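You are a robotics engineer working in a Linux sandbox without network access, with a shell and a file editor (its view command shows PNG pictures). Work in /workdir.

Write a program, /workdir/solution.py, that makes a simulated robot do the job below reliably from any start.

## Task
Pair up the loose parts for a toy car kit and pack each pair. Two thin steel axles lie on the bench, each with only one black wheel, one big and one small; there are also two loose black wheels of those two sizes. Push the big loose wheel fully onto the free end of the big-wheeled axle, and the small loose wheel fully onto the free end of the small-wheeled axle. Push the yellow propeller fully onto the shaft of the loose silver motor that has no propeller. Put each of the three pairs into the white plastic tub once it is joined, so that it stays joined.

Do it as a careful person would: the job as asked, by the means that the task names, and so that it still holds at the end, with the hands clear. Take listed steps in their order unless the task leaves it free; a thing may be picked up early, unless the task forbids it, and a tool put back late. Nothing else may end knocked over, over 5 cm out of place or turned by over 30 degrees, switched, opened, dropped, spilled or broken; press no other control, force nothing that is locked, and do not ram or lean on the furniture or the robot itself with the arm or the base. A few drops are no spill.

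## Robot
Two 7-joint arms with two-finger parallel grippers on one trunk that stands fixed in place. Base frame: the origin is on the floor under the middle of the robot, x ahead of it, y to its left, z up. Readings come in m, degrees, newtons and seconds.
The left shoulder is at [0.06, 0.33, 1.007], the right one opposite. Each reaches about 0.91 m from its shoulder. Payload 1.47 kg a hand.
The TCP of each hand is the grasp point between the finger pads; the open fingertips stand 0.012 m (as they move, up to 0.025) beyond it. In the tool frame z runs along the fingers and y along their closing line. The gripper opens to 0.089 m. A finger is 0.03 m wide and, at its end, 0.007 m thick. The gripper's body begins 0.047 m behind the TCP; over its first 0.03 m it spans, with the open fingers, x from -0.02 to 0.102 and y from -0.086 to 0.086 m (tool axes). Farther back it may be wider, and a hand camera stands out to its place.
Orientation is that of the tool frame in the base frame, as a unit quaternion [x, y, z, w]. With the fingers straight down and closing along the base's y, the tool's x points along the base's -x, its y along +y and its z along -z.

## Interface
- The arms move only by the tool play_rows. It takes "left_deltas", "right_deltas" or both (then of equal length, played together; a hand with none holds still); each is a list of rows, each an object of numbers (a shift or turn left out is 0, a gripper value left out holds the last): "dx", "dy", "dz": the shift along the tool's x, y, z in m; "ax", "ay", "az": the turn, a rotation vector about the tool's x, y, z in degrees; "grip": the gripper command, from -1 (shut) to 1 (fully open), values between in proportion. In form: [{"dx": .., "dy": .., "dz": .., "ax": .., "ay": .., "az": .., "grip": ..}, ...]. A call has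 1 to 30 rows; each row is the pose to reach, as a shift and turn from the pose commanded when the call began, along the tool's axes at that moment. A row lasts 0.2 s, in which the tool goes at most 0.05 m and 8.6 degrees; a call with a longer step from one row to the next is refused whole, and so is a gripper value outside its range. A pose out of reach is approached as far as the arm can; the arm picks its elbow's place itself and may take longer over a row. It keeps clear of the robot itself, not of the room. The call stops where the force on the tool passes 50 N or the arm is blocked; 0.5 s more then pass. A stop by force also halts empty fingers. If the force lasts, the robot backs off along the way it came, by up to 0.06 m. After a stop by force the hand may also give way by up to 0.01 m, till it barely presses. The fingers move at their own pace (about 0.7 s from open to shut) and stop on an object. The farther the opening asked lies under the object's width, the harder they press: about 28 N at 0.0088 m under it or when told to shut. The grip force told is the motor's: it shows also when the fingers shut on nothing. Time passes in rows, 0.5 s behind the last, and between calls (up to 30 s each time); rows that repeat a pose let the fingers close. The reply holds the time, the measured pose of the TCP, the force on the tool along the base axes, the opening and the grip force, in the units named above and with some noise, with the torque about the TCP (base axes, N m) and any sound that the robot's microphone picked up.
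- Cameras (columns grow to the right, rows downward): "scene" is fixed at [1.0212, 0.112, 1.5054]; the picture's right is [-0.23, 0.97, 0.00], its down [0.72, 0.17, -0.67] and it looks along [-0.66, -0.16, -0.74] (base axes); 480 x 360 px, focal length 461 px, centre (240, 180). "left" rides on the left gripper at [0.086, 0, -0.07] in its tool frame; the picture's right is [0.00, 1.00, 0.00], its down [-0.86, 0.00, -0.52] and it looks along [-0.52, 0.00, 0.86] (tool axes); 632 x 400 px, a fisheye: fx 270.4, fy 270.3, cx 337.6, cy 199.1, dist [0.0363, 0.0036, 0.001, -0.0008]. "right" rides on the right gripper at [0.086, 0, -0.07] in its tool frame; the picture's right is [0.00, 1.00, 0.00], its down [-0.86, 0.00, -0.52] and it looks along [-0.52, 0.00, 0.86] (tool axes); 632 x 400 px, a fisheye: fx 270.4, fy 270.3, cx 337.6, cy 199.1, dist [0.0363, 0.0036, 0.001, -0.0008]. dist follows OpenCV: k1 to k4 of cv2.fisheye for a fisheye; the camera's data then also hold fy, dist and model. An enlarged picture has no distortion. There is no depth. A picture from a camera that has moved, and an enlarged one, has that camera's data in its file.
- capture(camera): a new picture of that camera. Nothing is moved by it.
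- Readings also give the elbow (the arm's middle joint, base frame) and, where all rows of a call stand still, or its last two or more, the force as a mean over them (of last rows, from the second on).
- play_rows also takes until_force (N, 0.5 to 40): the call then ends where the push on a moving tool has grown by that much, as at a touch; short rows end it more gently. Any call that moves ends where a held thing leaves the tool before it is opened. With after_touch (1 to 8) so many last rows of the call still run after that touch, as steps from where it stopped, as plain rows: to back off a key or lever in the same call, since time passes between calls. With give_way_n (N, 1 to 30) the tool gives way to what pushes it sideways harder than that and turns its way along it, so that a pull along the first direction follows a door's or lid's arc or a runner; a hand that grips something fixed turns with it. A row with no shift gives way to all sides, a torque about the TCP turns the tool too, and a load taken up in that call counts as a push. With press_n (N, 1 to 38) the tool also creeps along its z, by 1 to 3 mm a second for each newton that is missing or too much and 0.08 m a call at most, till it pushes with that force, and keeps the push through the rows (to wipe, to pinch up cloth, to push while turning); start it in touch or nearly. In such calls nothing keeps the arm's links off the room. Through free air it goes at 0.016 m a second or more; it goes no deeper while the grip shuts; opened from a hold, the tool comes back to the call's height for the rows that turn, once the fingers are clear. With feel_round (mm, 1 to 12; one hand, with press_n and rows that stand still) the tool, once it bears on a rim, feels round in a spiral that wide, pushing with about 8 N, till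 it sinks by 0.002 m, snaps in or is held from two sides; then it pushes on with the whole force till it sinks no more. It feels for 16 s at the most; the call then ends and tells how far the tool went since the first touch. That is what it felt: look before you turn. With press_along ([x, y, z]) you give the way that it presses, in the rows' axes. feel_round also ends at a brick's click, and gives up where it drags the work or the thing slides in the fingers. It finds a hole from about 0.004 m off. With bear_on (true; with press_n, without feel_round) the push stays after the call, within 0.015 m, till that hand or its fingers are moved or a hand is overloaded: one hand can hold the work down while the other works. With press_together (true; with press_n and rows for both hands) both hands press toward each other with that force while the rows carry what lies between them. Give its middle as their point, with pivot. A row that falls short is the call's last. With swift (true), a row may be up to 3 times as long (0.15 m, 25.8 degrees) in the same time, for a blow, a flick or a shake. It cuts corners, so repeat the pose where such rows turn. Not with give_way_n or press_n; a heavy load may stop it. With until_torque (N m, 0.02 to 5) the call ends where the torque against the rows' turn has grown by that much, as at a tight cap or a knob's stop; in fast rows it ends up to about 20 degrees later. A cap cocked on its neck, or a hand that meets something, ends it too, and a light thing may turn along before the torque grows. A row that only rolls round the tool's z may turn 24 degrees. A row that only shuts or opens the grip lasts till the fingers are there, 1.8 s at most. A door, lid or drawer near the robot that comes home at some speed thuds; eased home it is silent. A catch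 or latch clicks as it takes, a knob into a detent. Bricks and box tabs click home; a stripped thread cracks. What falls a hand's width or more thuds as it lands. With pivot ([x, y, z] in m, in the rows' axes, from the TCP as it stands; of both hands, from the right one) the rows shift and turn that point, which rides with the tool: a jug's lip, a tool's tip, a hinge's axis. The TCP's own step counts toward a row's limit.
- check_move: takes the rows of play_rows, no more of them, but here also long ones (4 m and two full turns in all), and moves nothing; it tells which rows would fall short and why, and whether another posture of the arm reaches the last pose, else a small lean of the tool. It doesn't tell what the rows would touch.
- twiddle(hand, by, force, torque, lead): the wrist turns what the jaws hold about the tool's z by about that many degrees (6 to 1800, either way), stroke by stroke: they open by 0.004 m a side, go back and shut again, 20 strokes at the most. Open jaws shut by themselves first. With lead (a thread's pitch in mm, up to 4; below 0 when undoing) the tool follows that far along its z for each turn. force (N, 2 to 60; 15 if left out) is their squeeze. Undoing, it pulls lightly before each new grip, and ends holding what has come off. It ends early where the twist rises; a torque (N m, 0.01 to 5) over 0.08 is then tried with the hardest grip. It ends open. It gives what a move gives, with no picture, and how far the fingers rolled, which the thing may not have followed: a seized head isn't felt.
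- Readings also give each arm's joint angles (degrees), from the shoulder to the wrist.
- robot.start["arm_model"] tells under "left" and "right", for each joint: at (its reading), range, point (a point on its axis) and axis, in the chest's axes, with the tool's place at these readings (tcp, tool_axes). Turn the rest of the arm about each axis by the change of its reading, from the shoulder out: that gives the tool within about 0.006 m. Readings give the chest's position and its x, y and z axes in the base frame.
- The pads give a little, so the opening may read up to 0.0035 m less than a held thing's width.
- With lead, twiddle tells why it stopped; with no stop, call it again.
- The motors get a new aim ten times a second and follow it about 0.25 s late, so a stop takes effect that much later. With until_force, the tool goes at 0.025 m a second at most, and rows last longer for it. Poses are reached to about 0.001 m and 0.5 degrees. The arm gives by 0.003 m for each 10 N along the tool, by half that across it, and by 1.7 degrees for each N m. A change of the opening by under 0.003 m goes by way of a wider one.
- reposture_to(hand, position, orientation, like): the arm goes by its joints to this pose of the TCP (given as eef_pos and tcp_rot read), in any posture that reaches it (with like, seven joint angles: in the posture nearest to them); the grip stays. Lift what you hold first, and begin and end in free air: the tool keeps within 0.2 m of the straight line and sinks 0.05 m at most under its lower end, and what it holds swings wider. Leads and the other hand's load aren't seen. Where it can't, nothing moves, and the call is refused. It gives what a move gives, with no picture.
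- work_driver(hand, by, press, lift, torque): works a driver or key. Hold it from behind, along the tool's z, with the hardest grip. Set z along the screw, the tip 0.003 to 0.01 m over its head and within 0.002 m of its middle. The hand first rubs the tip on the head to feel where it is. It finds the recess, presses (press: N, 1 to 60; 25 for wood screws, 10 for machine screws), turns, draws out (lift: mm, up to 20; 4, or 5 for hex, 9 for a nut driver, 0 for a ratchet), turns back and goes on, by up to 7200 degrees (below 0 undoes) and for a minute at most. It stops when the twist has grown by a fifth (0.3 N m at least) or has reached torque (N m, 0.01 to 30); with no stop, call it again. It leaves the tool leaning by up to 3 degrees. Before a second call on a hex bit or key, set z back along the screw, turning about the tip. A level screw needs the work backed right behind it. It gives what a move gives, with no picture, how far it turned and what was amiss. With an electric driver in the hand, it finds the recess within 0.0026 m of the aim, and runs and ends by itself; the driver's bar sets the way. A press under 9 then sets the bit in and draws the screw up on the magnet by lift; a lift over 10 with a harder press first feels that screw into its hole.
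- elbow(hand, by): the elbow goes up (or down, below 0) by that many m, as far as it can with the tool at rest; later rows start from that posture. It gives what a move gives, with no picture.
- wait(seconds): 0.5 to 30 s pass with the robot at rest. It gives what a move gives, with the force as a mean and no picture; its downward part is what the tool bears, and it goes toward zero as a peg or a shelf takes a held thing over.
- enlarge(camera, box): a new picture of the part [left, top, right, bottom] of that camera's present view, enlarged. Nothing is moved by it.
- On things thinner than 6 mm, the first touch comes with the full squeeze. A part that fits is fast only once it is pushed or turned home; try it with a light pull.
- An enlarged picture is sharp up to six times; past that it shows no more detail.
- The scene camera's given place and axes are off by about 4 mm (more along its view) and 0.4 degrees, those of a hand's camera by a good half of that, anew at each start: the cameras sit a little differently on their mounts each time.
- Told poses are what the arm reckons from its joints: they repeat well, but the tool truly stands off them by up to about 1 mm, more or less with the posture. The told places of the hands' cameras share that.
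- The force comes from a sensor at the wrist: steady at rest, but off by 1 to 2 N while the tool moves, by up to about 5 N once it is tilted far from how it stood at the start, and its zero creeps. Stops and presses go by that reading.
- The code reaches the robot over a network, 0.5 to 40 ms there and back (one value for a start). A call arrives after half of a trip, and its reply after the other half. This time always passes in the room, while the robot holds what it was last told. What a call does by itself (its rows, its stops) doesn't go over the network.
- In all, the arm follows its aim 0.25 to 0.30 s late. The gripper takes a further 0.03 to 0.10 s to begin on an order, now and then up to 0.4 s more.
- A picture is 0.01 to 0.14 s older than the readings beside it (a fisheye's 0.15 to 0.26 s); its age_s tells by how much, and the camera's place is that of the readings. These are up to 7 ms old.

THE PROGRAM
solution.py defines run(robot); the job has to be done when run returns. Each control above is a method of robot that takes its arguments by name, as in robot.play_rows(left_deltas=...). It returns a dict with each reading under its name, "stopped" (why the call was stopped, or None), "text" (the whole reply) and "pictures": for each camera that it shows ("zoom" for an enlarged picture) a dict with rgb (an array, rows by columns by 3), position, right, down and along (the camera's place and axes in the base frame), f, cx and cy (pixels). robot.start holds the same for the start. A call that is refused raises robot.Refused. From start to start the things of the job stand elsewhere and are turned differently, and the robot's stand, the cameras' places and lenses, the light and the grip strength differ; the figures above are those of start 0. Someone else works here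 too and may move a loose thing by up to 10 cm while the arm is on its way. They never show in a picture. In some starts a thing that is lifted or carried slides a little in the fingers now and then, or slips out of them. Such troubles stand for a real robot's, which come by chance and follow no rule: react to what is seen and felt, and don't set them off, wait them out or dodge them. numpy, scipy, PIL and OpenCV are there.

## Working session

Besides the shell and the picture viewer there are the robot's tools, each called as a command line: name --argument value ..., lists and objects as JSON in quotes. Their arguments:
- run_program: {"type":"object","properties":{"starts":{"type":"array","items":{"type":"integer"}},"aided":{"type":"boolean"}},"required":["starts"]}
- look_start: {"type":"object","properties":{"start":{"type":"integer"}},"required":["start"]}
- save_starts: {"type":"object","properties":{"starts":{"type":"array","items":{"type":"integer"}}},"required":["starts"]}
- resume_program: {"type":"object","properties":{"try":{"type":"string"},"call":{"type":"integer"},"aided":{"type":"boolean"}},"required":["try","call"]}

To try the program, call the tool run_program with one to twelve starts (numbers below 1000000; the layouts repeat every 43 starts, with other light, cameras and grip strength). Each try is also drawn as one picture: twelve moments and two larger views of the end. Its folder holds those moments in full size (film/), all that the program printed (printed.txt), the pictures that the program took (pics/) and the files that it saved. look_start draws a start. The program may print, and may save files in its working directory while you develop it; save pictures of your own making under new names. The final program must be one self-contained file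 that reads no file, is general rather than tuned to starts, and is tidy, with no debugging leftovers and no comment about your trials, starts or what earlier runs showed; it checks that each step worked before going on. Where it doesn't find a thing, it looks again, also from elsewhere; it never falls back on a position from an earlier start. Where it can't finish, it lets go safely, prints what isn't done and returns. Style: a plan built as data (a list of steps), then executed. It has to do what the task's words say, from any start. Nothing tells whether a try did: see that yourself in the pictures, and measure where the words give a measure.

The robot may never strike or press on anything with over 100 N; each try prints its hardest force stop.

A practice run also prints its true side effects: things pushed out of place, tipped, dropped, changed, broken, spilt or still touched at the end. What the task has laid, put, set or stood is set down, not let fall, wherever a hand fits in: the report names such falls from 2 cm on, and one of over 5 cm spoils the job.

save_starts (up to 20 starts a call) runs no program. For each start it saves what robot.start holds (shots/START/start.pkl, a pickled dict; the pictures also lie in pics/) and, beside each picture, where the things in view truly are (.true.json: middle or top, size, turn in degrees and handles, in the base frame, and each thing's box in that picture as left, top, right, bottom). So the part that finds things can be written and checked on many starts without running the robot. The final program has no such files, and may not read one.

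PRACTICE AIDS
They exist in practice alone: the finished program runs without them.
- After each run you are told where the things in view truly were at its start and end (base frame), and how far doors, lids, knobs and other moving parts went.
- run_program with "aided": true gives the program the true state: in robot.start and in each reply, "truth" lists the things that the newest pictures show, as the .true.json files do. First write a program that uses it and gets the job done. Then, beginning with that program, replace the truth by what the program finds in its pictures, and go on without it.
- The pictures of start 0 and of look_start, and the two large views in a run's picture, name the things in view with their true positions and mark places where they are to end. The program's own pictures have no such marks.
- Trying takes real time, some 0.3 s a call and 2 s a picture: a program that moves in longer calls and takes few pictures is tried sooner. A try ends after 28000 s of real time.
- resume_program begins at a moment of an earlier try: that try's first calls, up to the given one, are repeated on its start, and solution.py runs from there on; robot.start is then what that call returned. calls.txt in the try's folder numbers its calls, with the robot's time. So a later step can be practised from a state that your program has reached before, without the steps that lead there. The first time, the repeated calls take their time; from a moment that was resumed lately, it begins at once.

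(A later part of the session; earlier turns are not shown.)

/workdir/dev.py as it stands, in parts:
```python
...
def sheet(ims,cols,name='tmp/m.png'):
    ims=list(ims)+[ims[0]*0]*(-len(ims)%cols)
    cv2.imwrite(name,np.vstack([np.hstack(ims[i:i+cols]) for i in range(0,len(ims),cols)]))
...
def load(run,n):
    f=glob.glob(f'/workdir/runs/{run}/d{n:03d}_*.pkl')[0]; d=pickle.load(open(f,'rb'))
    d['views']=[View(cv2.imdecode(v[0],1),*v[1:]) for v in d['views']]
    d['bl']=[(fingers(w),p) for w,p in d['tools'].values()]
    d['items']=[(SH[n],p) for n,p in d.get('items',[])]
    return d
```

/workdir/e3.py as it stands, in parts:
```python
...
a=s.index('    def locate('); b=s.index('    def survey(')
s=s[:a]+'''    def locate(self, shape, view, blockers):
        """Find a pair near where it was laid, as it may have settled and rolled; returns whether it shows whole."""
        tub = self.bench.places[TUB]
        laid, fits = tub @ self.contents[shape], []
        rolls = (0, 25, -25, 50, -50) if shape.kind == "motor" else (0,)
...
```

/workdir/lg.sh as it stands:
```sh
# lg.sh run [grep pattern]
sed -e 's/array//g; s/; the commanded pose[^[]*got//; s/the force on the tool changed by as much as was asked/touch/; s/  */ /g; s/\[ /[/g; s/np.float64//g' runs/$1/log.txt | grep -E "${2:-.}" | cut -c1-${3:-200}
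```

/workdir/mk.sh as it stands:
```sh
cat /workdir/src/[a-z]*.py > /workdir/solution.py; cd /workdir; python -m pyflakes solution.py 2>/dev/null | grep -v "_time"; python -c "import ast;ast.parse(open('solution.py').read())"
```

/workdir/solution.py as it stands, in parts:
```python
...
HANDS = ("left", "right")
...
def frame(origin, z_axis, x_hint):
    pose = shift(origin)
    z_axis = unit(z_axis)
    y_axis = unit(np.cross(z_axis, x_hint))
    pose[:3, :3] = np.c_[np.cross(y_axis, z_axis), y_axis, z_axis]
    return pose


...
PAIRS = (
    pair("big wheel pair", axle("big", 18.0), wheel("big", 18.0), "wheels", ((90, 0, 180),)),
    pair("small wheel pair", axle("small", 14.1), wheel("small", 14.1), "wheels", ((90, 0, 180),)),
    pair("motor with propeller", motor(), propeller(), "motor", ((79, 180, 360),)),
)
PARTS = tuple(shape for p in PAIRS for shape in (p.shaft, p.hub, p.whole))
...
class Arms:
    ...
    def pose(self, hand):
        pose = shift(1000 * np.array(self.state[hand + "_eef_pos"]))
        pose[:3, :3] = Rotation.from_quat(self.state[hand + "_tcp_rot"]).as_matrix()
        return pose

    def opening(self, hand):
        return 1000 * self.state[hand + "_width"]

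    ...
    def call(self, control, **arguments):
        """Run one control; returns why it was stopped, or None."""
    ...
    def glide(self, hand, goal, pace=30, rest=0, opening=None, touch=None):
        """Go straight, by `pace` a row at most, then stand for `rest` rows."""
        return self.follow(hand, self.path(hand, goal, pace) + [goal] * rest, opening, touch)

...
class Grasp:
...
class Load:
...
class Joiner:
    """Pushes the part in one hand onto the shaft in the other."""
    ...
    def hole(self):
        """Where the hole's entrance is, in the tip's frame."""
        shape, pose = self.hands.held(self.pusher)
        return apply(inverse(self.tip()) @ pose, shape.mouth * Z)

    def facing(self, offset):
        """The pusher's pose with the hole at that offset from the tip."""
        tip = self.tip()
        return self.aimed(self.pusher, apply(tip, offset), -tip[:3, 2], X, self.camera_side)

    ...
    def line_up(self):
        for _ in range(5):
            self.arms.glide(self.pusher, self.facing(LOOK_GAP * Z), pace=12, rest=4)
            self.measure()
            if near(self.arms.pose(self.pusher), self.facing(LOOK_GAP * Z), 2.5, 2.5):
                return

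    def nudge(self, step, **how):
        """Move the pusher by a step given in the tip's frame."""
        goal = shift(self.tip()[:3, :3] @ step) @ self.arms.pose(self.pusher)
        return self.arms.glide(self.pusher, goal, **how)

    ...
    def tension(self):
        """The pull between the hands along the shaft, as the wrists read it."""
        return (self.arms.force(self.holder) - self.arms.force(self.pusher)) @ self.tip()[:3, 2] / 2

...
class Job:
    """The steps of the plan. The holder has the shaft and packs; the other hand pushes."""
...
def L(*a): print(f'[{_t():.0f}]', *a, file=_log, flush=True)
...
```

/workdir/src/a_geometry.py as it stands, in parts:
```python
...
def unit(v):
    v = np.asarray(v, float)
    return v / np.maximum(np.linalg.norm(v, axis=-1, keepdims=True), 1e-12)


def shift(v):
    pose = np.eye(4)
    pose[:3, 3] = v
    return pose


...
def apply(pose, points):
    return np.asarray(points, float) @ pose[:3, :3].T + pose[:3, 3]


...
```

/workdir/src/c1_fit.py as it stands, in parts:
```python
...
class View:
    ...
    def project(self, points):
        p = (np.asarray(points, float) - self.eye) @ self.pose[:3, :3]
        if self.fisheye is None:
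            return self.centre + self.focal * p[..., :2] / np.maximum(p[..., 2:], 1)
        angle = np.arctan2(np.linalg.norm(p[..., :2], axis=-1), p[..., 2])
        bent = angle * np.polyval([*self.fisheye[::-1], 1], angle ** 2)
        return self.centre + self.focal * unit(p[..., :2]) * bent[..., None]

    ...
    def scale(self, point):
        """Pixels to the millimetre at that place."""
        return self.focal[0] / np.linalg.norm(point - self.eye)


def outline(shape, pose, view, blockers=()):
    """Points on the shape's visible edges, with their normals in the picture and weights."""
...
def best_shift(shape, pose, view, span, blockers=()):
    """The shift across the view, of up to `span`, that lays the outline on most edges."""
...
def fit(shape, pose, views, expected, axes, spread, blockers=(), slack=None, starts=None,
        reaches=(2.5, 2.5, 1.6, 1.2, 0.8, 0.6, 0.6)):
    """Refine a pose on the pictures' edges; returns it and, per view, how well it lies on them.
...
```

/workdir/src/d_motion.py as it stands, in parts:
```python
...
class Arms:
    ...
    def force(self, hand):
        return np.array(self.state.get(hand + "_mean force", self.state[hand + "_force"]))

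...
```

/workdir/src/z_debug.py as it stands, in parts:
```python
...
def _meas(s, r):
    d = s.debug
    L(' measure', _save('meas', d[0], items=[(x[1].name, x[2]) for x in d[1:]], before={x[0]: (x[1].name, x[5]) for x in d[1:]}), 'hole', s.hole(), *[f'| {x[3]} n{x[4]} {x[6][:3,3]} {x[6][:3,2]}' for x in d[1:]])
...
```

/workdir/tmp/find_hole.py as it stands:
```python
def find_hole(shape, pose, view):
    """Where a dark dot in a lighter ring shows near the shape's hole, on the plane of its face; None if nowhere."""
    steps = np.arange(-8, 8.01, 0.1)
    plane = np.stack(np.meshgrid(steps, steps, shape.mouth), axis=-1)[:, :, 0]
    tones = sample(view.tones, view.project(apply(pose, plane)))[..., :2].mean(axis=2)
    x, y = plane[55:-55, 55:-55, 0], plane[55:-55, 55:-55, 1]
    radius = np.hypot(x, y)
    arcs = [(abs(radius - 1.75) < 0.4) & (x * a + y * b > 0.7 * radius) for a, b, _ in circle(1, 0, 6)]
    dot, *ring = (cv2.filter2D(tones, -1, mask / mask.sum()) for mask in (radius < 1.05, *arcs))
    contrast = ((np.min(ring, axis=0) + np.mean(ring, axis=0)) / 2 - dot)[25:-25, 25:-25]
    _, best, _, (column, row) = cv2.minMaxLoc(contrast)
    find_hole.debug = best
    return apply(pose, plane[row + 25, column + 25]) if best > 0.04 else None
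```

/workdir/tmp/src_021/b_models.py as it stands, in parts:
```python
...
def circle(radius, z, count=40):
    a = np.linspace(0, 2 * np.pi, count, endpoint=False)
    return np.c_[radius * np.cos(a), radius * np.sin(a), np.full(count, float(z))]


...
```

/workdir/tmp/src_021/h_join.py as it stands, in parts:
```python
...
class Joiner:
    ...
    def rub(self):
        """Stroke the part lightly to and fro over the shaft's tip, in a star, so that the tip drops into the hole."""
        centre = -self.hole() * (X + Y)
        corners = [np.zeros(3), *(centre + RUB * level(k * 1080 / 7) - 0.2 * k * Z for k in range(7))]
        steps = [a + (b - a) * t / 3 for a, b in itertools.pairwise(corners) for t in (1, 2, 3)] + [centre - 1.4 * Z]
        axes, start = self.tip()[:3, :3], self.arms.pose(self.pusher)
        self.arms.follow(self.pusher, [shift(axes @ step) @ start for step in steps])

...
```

View /workdir/tmp/m.png

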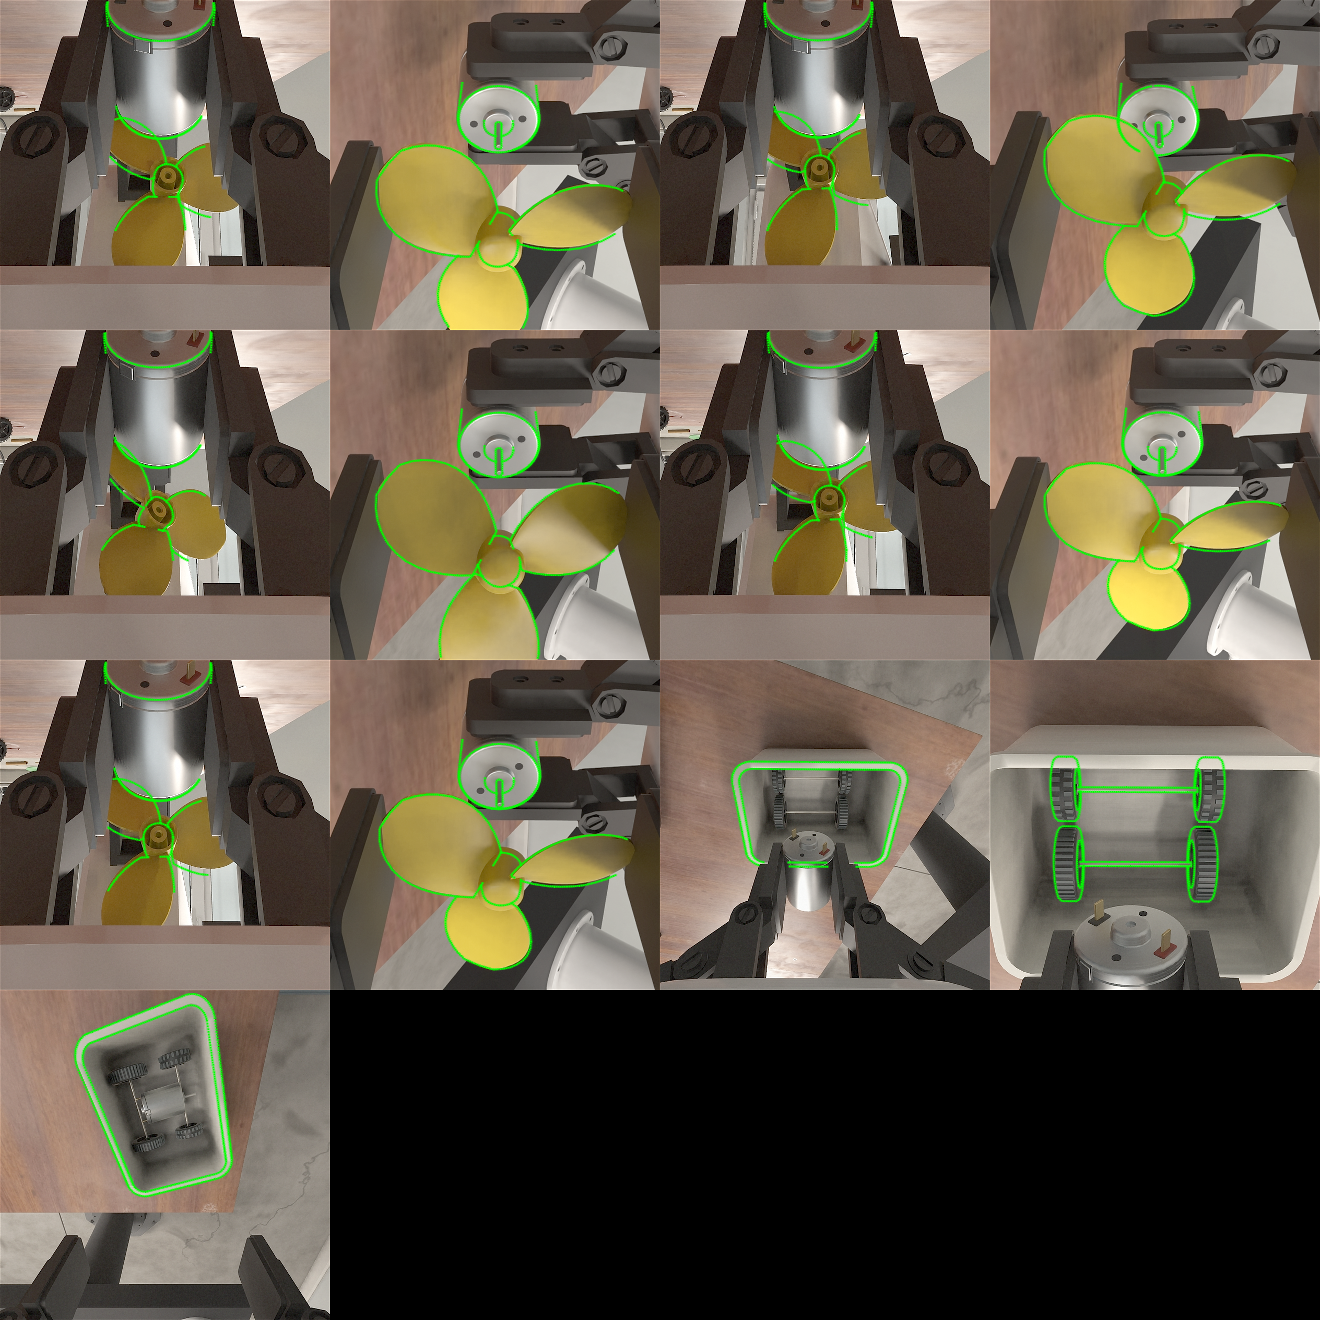

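View /workdir/runs/024_start21/film.png

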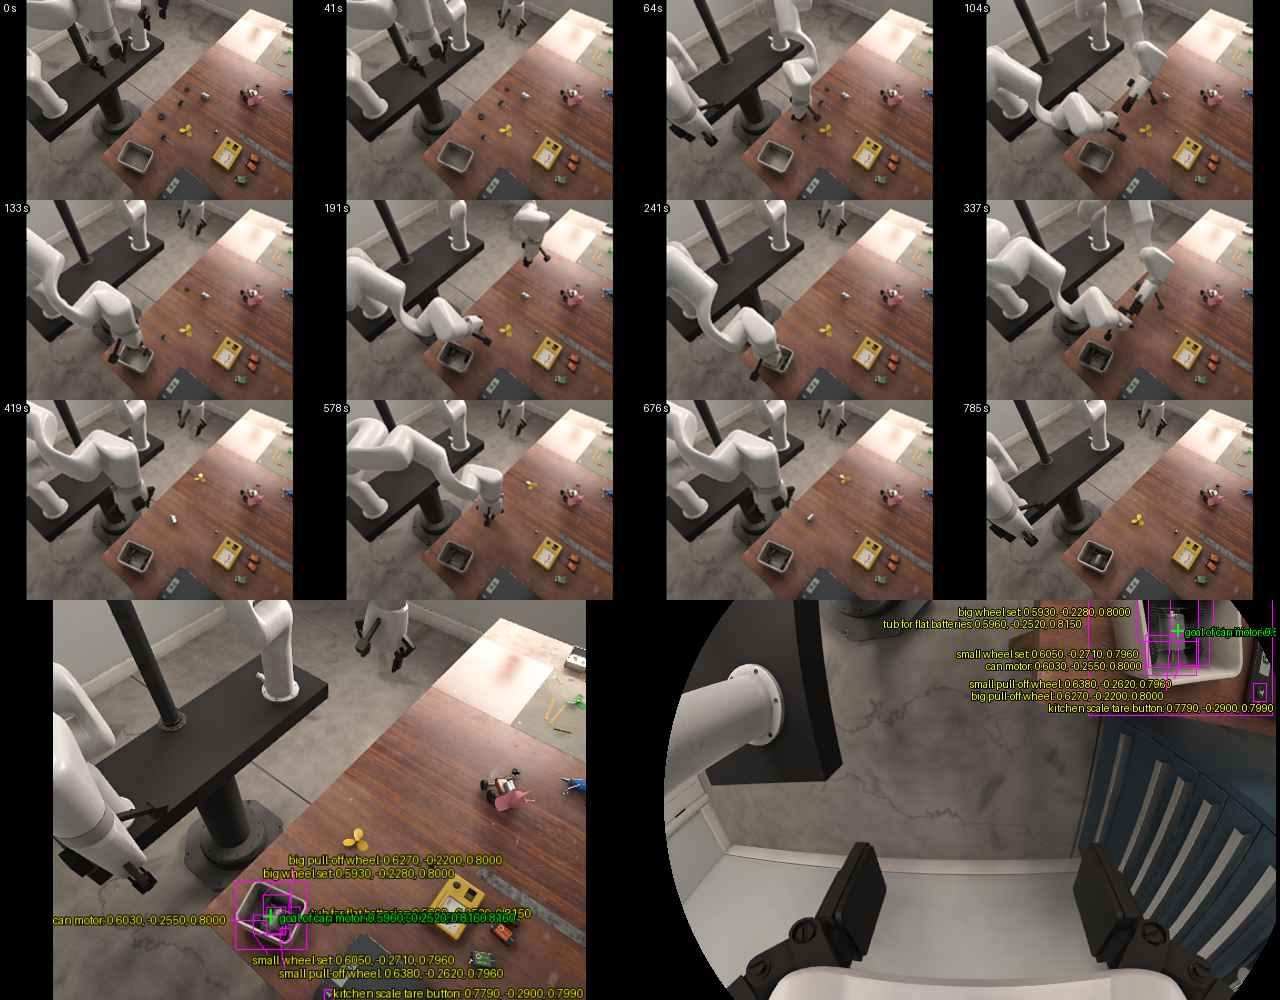

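```bash
cd /workdir && cat > t10.py <<'E'
from dev import *
exec(open('tmp/find_hole.py').read())
ims=[]
for f in sorted(glob.glob('runs/02[14]_*/d*_meas.pkl')):
    run,n=f.split('/')[1],int(f.split('/')[2][1:4]); d=load(run,n)
    (hs,hp),(ss,sp)=d['items']
    if hs.kind!='propeller': continue
    tip=apply(sp,ss.mouth*Z); out=[]
    for k,v in enumerate(d['views']):
        across=unit(np.cross(v.eye-tip,sp[:3,2]))
        p1,_=fit(hs,shift(best_shift(hs,hp,v,5,d['bl']+[(ss,sp)]))@hp,[v],hp,np.eye(4),(5,5,5,.1,.1,.1),d['bl']+[(ss,sp)],slack=[.01*np.eye(3)])
        p2,_=fit(ss,shift(best_shift(ss,sp,v,5,d['bl']+[(hs,hp)]))@sp,[v],sp,np.eye(4),(5,5,5,.1,.1,.1),d['bl']+[(hs,hp)],slack=[.01*np.eye(3)])
        out+=[(p1[:3,3]-hp[:3,3])@across,(p2[:3,3]-sp[:3,3])@across]
        if k==0:
            h=find_hole(hs,p1,v); hole=None if h is None else round(float((h-apply(hp,5*Z))@across),2)
        if run=='024_start21' and n in (33,71) or run=='024_start24':
            for s,p in ((hs,p1),(ss,p2)):
                c=v.project(apply(p,s.mouth*Z)); r=16*v.scale(p[:3,3]); sc=330/(2*r); lo=c-r
                im=cv2.warpAffine(((v.rgb[...,::-1]/255.)**.7*255).astype('u1'),np.array([[sc,0,(.5-lo[0])*sc-.5],[0,sc,(.5-lo[1])*sc-.5]]),(330,330),flags=cv2.INTER_CUBIC)
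                for q in v.project(outline(s,p,v,d['bl'])[0]): cv2.circle(im,tuple((((q-lo)*sc-.5)*16).astype(int).tolist()),8,(0,255,0),-1,cv2.LINE_AA,4)
                cv2.drawMarker(im,(165,165),(0,0,255),0,10); ims.append(im)
    print(run,n,np.array(out),'hole',hole)
sheet(ims,4)
E
python t10.py; for r in runs/024_*; do echo $r $(sh lg.sh ${r#runs/} 'probe|meet' | sed -E 's/.*meet.*/|/; s/.*probe [A-Za-z]* \[[^ ]* [^ ]* ([^] ]*) ?\] \[(.*)\]/\1\2/' | sed "s/'snap'/*/"); done
```

```text
021_start15 34 [-0.04 -0.01 -0.02  0.04] hole 0.13
021_start15 35 [ 0.   -0.01  0.01 -0.01] hole 0.18
021_start16 33 [ 0.05 -0.02 -0.02 -0.  ] hole 0.07
021_start17 33 [-0.05  0.   -0.    0.02] hole -0.06
021_start17 34 [-0.06  0.01 -0.   -0.03] hole -0.08
021_start19 32 [0.   0.   0.13 0.21] hole -0.01
021_start19 33 [ 0.    0.03  0.01 -0.01] hole 0.05
021_start3 32 [ 0.03  0.02 -0.01  0.03] hole 0.18
024_start18 32 [ 0.01  0.06 -0.02 -0.  ] hole 0.22
024_start20 34 [-0.   -0.04 -0.01 -0.  ] hole -0.05
024_start21 33 [-0.    0.01 -0.   -0.01] hole 0.06
024_start21 34 [-0.   -0.   -0.01 -0.03] hole 0.03
024_start21 35 [ 0.02 -0.    0.   -0.01] hole 0.18
024_start21 36 [ 0.03  0.   -0.   -0.01] hole 0.16
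024_start21 37 [ 0.03 -0.    0.   -0.07] hole 0.17
024_start21 52 [0.02 0.07 0.   0.03] hole 0.1
024_start21 53 [-0.    0.01  0.    0.  ] hole -0.57
024_start21 54 [ 0.03  0.    0.01 -0.05] hole 0.14
024_start21 55 [ 0.03  0.    0.01 -0.01] hole 0.4
024_start21 70 [-0.    0.01  0.01  0.02] hole 0.09
024_start21 71 [0.01 0.01 0.01 0.  ] hole 0.1
024_start22 45 [ 0.   -0.01 -0.02  0.01] hole 0.04
024_start23 41 [ 0.01  0.03 -0.02  0.01] hole -0.12
024_start24 33 [-0.02  0.01 -0.09 -0.07] hole 0.08
024_start26 38 [ 0.03 -0.02  0.03  0.04] hole 0.14
024_start27 40 [ 0.01 -0.   -0.06 -0.05] hole 0.11
024_start27 41 [ 0.01  0.    0.   -0.03] hole 0.06
024_start28 53 [-0.03  0.01 -0.02 -0.01] hole 0.17
runs/024_start18 | 0.35 -4.5* | -5.27* | -7.48*
runs/024_start20 | -0.53 -5.64* | -0.93 -4.74 | 0.67 -7.76*
runs/024_start21 | 0.63 -4.24* | -5.74* | 0.67 -9.75 1.84 -7.07 [382] TROUBLE stopped in row 13 (left hand): the held thing left the tool; the commanded pose is now the measured one ['probe', '_n', 'nudge', 'glide', 'follow'] | | | -0.21 -8.42 [559] TROUBLE stopped in row 15 (left hand): the held thing left the tool; the commanded pose is now the measured one ['probe', '_n', 'nudge', 'glide', 'follow'] | | | -0.11 -11.99
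runs/024_start22 | 0.4 0.18 -4.47* | -0.94 -5.66* | | | 1.06 1.3 -6.88*
runs/024_start23 | -0.19 -0.28 -4.73* | -1.44 -1.67 -6.03* | 1.14 -7.16*
runs/024_start24 | 0.59 -4.4* | -6.41* | -7.13*
runs/024_start25 | -3.87 | -6.15*
runs/024_start26 | -4.95* | -5.18* | 1.23 -6.72*
runs/024_start27 | -4.19* | -5.46* | -6.36*
runs/024_start28 | 0.17 0.26 -4.79* | -0.89 -5.96* | | | 1.33 -6.93*
```

View /workdir/tmp/m.png

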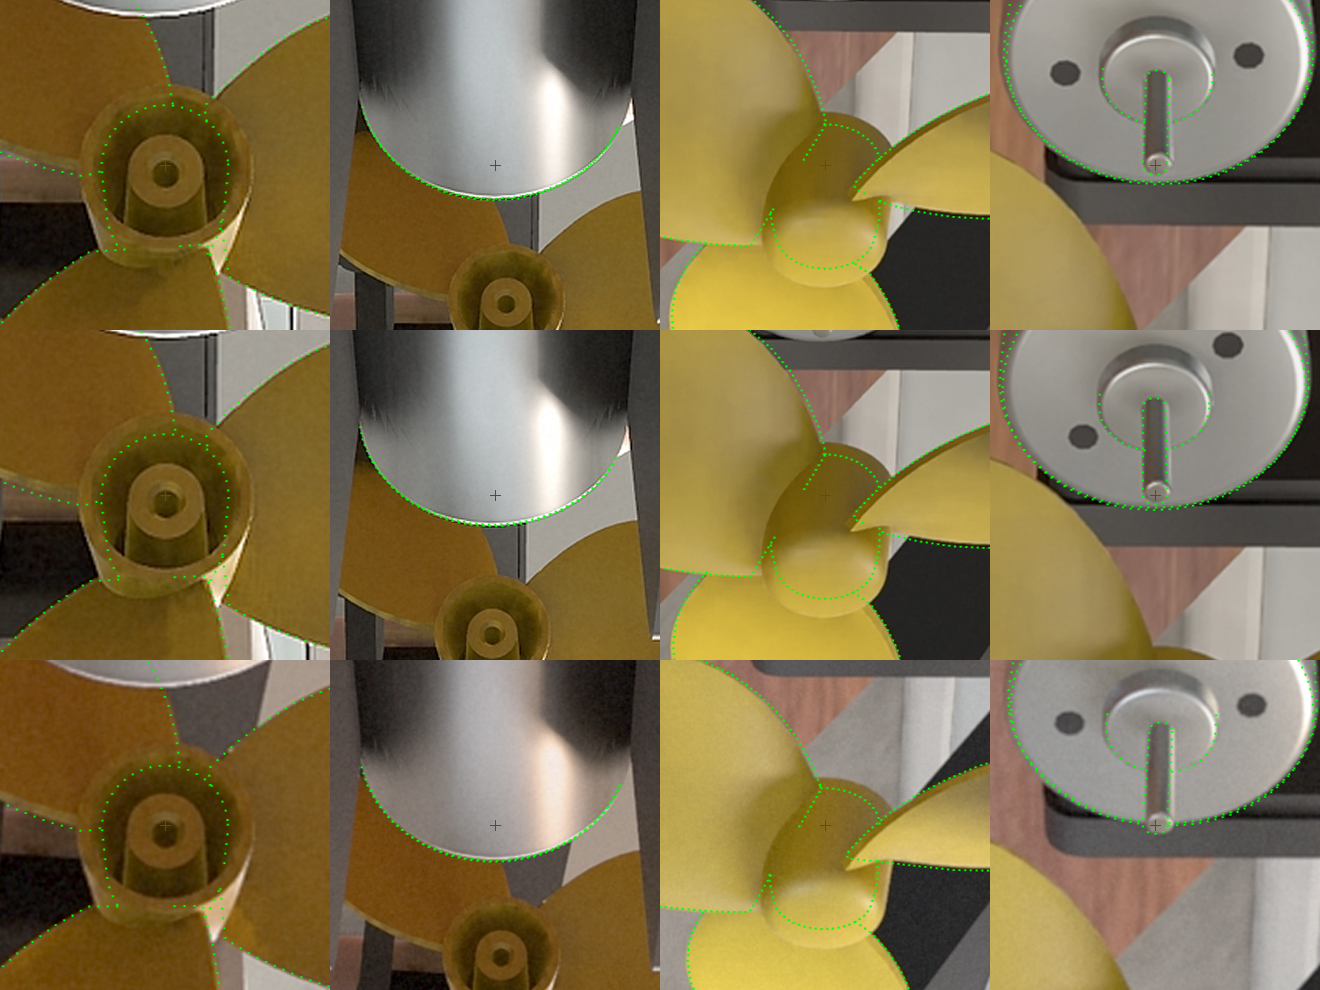

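```bash
cd /workdir && awk '$2>322 && $2<328' runs/024_start21/calls.txt; cat > mkres.py <<'E'
# mkres.py run n body.py : solution.py that rebuilds the joiner's state from a measure pkl
from dev import *
import re,os
run,n,body=sys.argv[1],int(sys.argv[2]),sys.argv[3]
d=load(run,n); log=open(f'runs/{run}/log.txt').read()
cal={h:[float(x) for x in re.search(rf'cal {h} \[([^\]]*)\]',log).group(1).split()] for h in HANDS}
loads={h:(name,p.tolist()) for h,(name,p) in d['before'].items()}
os.system('sh mk.sh')
open('solution.py','a').write(f'''
def setup(robot):
    job = Job(robot); job.bench.height = 780.0
    job.eyes.mount_error = {{h: shift(v) for h, v in {cal}.items()}}
    for h, (name, p) in {loads}.items():
        shape = next(s for s in PARTS if s.name == name)
        job.hands.loads[h] = Load(shape, np.array(p), Grasp(frame((580, 0, 800), -Z, X), job.arms.opening(h), 70, False, 0, True))
    j = Joiner(job.hands, next(p for p in PAIRS if p.shaft is job.hands.loads["right"].shape), "right")
    j.camera_side = job.arms.pose("left")[:3, 0]
    return job, j
'''+open(body).read())
E
cat > tmp/x1.py <<'E'
def run(robot):
    job, j = setup(robot); a = job.arms
    j.line_up()
    for off, touch in (((1.4,0),1.5), ((1.4,0),2), ((1.4,0),2.5), ((4.2,0),1.5), ((0,4.2),1.5), ((-4.2,0),1.5), ((1.4,0),3.5), ((1.4,0),4.2), ((1.4,0),5)):
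        a.glide("left", j.facing(np.array([*off, 7])), pace=6, rest=3); z = j.tension()
        j.nudge(-24 * Z, pace=1.1, touch=touch + 0.001); h = j.hole()
        a.call("wait", seconds=0.5)
        L('X', off, touch, h, round(float(j.tension() - z), 1), a.sounds)
        j.nudge(12 * Z, pace=3)
        j.line_up()
E
python mkres.py 024_start21 33 tmp/x1.py
```

```text
209 324.3 s play_rows
210 325.3 s play_rows
211 327.4 s play_rows
212 327.4 s enlarge
213 327.4 s enlarge
```

resume_program --try "024_start21" --call 210 --aided true

```text
start 21: the program crashed; ended at 398 s after 59 calls; force stops 0; side effects: motor is still touched; propeller is still touched; picture: runs/026_start21/film.png
truly, at the start (base frame, m): big wheel set middle [0.598, 0.1, 0.798], turned -90.0 degrees; tub for flat batteries middle [0.597, -0.253, 0.815], turned -164.0 degrees; small wheel set middle [0.647, -0.1, 0.794], turned -90.0 degrees; can motor middle [0.637, 0.22, 0.794], turned -90.0 degrees; big pull-off wheel middle [0.54, -0.02, 0.785], turned -90.0 degrees; small pull-off wheel middle [0.54, 0.2, 0.785], turned -90.0 degrees
truly, at the end (base frame, m): big wheel set middle [0.595, -0.235, 0.8], turned -74.0 degrees; tub for flat batteries middle [0.597, -0.253, 0.815], turned -164.0 degrees; small wheel set middle [0.605, -0.27, 0.796], turned -74.0 degrees; can motor middle [0.581, -0.03, 0.822], turned -176.0 degrees; yellow propeller middle [0.602, -0.004, 0.845], turned 176.0 degrees; big pull-off wheel middle [0.628, -0.225, 0.8], turned -74.0 degrees; red switch rocker middle [0.79, 0.085, 0.793], turned to -12.0 degrees (shut -12.0, open 12.0); red rocker switch middle [0.792, 0.085, 0.787], turned -75.0 degrees; small pull-off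 wheel middle [0.638, -0.26, 0.796], turned -74.0 degrees; battery test key middle [0.86, 0.06, 0.811], slid to -0.0 (shut 0.0, open 0.003); battery tester middle [0.88, 0.02, 0.795], turned -90.0 degrees; kitchen scale tare button middle [0.779, -0.29, 0.799], slid to -0.0 (shut 0.0, open 0.002); kitchen scale middle [0.865, -0.235, 0.789], turned -90.0 degrees; old block battery middle [0.979, -0.038, 0.788], turned -59.0 degrees; block battery middle [0.981, 0.079, 0.788], turned -76.0 degrees; block battery middle [0.988, 0.038, 0.788], turned -98.0 degrees
truly, parts that move: front car wheels turns from 0 (shut) to 360 (open) degrees: -0.1 at the start, -0.1 to -0.1 on the way, -0.1 at the end; rear car wheels turns from 0 (shut) to 360 (open) degrees: -0.1 at the start, -0.1 to -0.1 on the way, -0.1 at the end; pink car propeller turns from 0 (shut) to 360 (open) degrees: -0 at the start, -0 to -0 on the way, -0 at the end; battery test key slides from 0 (shut) to 3 (open) mm: -0 at the start, -0 to -0 on the way, -0 at the end; kitchen scale tare button slides from 0 (shut) to 2 (open) mm: -0 at the start, -0 to -0 on the way, -0 at the end; vice screw bar turns from 0 (shut) to 200 (open) degrees: 0 at the start, 0 to 0 on the way, 0 at the end; red switch rocker turns from -12 (shut) to 12 (open) degrees: -12 at the start, -12 to -12 on the way, -12 at the end
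Traceback (most recent call last):
  File "solution.py", line 1612, in run
    j.nudge(-24 * Z, pace=1.1, touch=touch + 0.001); h = j.hole()
    ~~~~~~~^^^^^^^^^^^^^^^^^^^^^^^^^^^^^^^^^^^^^^^^
  File "solution.py", line 1583, in _n
    r = _nudge(self, step, **how)
  File "solution.py", line 1316, in nudge
    return self.arms.glide(self.pusher, goal, **how)
           ~~~~~~~~~~~~~~~^^^^^^^^^^^^^^^^^^^^^^^^^^
  File "solution.py", line 685, in glide
    return self.follow(hand, self.path(hand, goal, pace) + [goal] * rest, opening, touch)
           ~~~~~~~~~~~^^^^^^^^^^^^^^^^^^^^^^^^^^^^^^^^^^^^^^^^^^^^^^^^^^^^^^^^^^^^^^^^^^^
  File "solution.py", line 678, in follow
    raise Trouble(stopped)
<run_path>.Trouble: stopped in row 17 (left hand): the held thing left the tool; the commanded pose is now the measured one
```

```bash
cd /workdir && r=$(ls runs | tail -1); echo $r; sh lg.sh $r 'X|measure|TROUBLE' 170 | sed -E 's/\[0\.[0-9]+ 0\.[0-9]+ ?\] n[0-9]+//g'
```

```text
026_start21
[328] measure d001 hole [-0.4 0.28 25.97] |  [-12.67 -0.76 17.15] [-0.01 0.01 1. ] |  [1.83 0.33 11.62] [-1. 0.02 0.02]
[333] X (1.4, 0) 1.5 [1.42 0.5 0.96] -0.3 []
[336] measure d002 hole [1.51 -0.39 25.98] |  [-12.27 -0.56 17.31] [-0.01 0. 1. ] |  [1.88 0.3 11.85] [-1. 0.02 0.01]
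[342] X (1.4, 0) 2 [1.31 0.04 0.85] -0.4 []
[345] measure d003 hole [-1.23 -0.11 26.19] |  [-12.38 -0.65 17.41] [-0.01 0. 1. ] |  [2.42 0.27 11.1 ] [-1. 0. 0.03]
[351] X (1.4, 0) 2.5 [1.99 0.46 0.94] -0.1 []
[354] measure d004 hole [0.33 -0.29 26.1 ] |  [-12.7 -0.88 16.95] [-0.04 -0.01 1. ] |  [2.71 0.68 11.55] [-1. 0. 0.04]
[360] X (4.2, 0) 1.5 [3.91 -0.48 1.45] -0.6 []
[363] measure d005 hole [-0.97 0.19 26.28] |  [-12.7 -0.73 16.87] [-0.04 -0. 1. ] |  [3.26 0.63 10.78] [-1. -0. 0.04]
[368] X (0, 4.2) 1.5 [0.19 4.48 2.25] -0.5 []
[372] measure d006 hole [-0.38 -0.45 25.47] |  [-12.1 -0.9 17.01] [-0.04 -0. 1. ] |  [3.25 0.1 10.77] [-1. -0. 0.04]
[377] X (-4.2, 0) 1.5 [-3.54 0.14 2.16] -0.8 []
[380] measure d007 hole [0.46 0.17 26.17] |  [-12.18 -0.73 17.14] [-0.04 -0. 1. ] |  [3.13 0.14 10.81] [-1. -0. 0.04]
[386] X (1.4, 0) 3.5 [1.46 -0.73 -1.09] 0.1 []
[389] measure d008 hole [-0.69 -0.01 28.68] |  [-12. -0.63 14.41] [-0.24 -0.04 0.97] |  [3.36 0.27 10.7 ] [-1. -0. 0.04]
[391] measure d009 hole [0.18 0.26 25.79] |  [-11.91 -1.01 13.7 ] [-0.24 -0.05 0.97] |  [2.31 0.37 11.43] [-1. -0. 0.04]
[398] call play_rows stopped in row 17 (left hand): the held thing left the tool; the commanded pose is now the measured one None
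[398] TROUBLE stopped in row 17 (left hand): the held thing left the tool; the commanded pose is now the measured one ['run', '_n', 'nudge', 'glide', 'follow']
```

```bash
cd /workdir && grep -h "propeller" runs/00[3-9]*/printed.txt runs/01[0-2]*/printed.txt 2>/dev/null | grep -i -E "take|w |width|open" | cut -c1-160 | head -8; cat > tmp/x2.py <<'E'
def run(robot):
    job, j = setup(robot); a = job.arms
    j.line_up()
    a.glide("left", j.facing(np.array([0.9, 0, 7])), pace=6, rest=3); z = j.tension()
    def rep(tag):
        a.call("wait", seconds=0.5); L('X', tag, j.hole(), round(float(j.tension() - z), 1), (a.force("right") @ j.tip()[:3, :2]).round(1), a.sounds)
    rep('free')
    j.nudge(-24 * Z, pace=1.1, touch=1.5); rep('touch')
    for k in range(3):
        j.rub(); rep('rubbed')
        for i in range(9):
            if j.tension() - z < -2.1: break
            j.nudge(-1.0 * Z, pace=1.1, rest=2); rep('step')
        if a.sounds: break
        j.nudge(2.0 * Z, pace=1.1, rest=2); rep('back')
    j.nudge(-24 * Z, pace=1.1, touch=3); rep('push')
E
python mkres.py 024_start21 33 tmp/x2.py
```

```text
[{'name': 'big wheel set', 'centre': [0.598, 0.1, 0.798], 'size': [0.036, 0.036, 0.069], 'yaw': -90.0, 'tilt': 90, 'foot_top_z': [0.78, 0.816]}, {'name': 'tub f
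[{'name': 'big wheel set', 'centre': [0.598, 0.1, 0.798], 'size': [0.036, 0.036, 0.069], 'yaw': -90.0, 'tilt': 90, 'foot_top_z': [0.78, 0.816]}, {'name': 'tub f
[{'name': 'big wheel set', 'centre': [0.598, 0.1, 0.798], 'size': [0.036, 0.036, 0.069], 'yaw': -90.0, 'tilt': 90, 'foot_top_z': [0.78, 0.816]}, {'name': 'tub f
[{'name': 'big wheel set', 'centre': [0.598, 0.1, 0.798], 'size': [0.036, 0.036, 0.069], 'yaw': -90.0, 'tilt': 90, 'foot_top_z': [0.78, 0.816]}, {'name': 'tub f
```

resume_program --try "024_start21" --call 210 --aided true

```text
start 21: the program ran to its end; ended at 362 s after 31 calls; force stops 0; side effects: motor is still touched; propeller is still touched; picture: runs/027_start21/film.png
truly, at the start (base frame, m): big wheel set middle [0.598, 0.1, 0.798], turned -90.0 degrees; tub for flat batteries middle [0.597, -0.253, 0.815], turned -164.0 degrees; small wheel set middle [0.647, -0.1, 0.794], turned -90.0 degrees; can motor middle [0.637, 0.22, 0.794], turned -90.0 degrees; big pull-off wheel middle [0.54, -0.02, 0.785], turned -90.0 degrees; small pull-off wheel middle [0.54, 0.2, 0.785], turned -90.0 degrees
truly, at the end (base frame, m): big wheel set middle [0.595, -0.235, 0.8], turned -74.0 degrees; tub for flat batteries middle [0.597, -0.253, 0.815], turned -164.0 degrees; small wheel set middle [0.605, -0.27, 0.796], turned -74.0 degrees; can motor middle [0.58, -0.027, 0.823], turned -176.0 degrees; yellow propeller middle [0.584, -0.005, 0.837], turned -154.0 degrees; big pull-off wheel middle [0.628, -0.225, 0.8], turned -74.0 degrees; red switch rocker middle [0.79, 0.085, 0.793], turned to -12.0 degrees (shut -12.0, open 12.0); red rocker switch middle [0.792, 0.085, 0.787], turned -75.0 degrees;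 small pull-off wheel middle [0.638, -0.26, 0.796], turned -74.0 degrees; battery test key middle [0.86, 0.06, 0.811], slid to -0.0 (shut 0.0, open 0.003); battery tester middle [0.88, 0.02, 0.795], turned -90.0 degrees; kitchen scale tare button middle [0.779, -0.29, 0.799], slid to -0.0 (shut 0.0, open 0.002); kitchen scale middle [0.865, -0.235, 0.789], turned -90.0 degrees; old block battery middle [0.979, -0.038, 0.788], turned -59.0 degrees; block battery middle [0.981, 0.079, 0.788], turned -76.0 degrees; block battery middle [0.988, 0.038, 0.788], turned -98.0 degrees
truly, parts that move: red switch rocker turns from -12 (shut) to 12 (open) degrees: -12 at the start, -12 to -12 on the way, -12 at the end; battery test key slides from 0 (shut) to 3 (open) mm: -0 at the start, -0 to -0 on the way, -0 at the end; kitchen scale tare button slides from 0 (shut) to 2 (open) mm: -0 at the start, -0 to -0 on the way, -0 at the end; pink car propeller turns from 0 (shut) to 360 (open) degrees: -0 at the start, -0 to -0 on the way, -0 at the end; rear car wheels turns from 0 (shut) to 360 (open) degrees: -0.1 at the start, -0.1 to -0.1 on the way, -0.1 at the end
```

```bash
cd /workdir && r=$(ls runs | tail -1); echo $r; sh lg.sh $r 'X|measure|TROUBLE' 170 | sed -E 's/\[0\.[0-9]+ 0\.[0-9]+ ?\] n[0-9]+//g'
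```

```text
027_start21
[327] measure d001 hole [-0.52 0.32 26.14] |  [-12.54 -1.02 17.99] [-0.01 0. 1. ] |  [2.25 0.39 11.63] [-1. 0.01 0.02]
[331] X free [0.47 0.31 6.37] -0.0 [0.2 0.5] []
[334] X touch [1.07 0.75 0.89] -0.5 [0.1 0.4] []
[340] X rubbed [0.14 -0.13 -0.5 ] 0.0 [-1.3 0.2] []
[342] X step [0.06 -0.21 -1.47] -0.7 [-2. 0.6] []
[344] X step [-0.06 -0.04 -2.38] -0.6 [-1.8 -0.2] []
[346] X step [-0.02 0.08 -3.33] -0.4 [-1.8 0.5] []
[349] X step [-0.04 -0.21 -4.19] -0.7 [-1.3 -0.4] []
[351] X step [-0.02 -0.16 -5.35] -0.3 [-2. 0.3] []
[353] X step [0.31 -0.06 -6.61] -0.3 [-1.1 0.6] []
[355] X step [0.15 -0.14 -7.01] -0.3 [-1.9 0. ] []
[357] X step [0.36 -0.03 -7.34] -1.9 [-1.7 0.3] ['snap']
[359] X step [0.26 0.02 -7.45] -2.7 [-1.2 0.7] ['snap']
[362] X push [0.29 -0.22 -7.75] -0.4 [-2.1 -0. ] ['snap']
```

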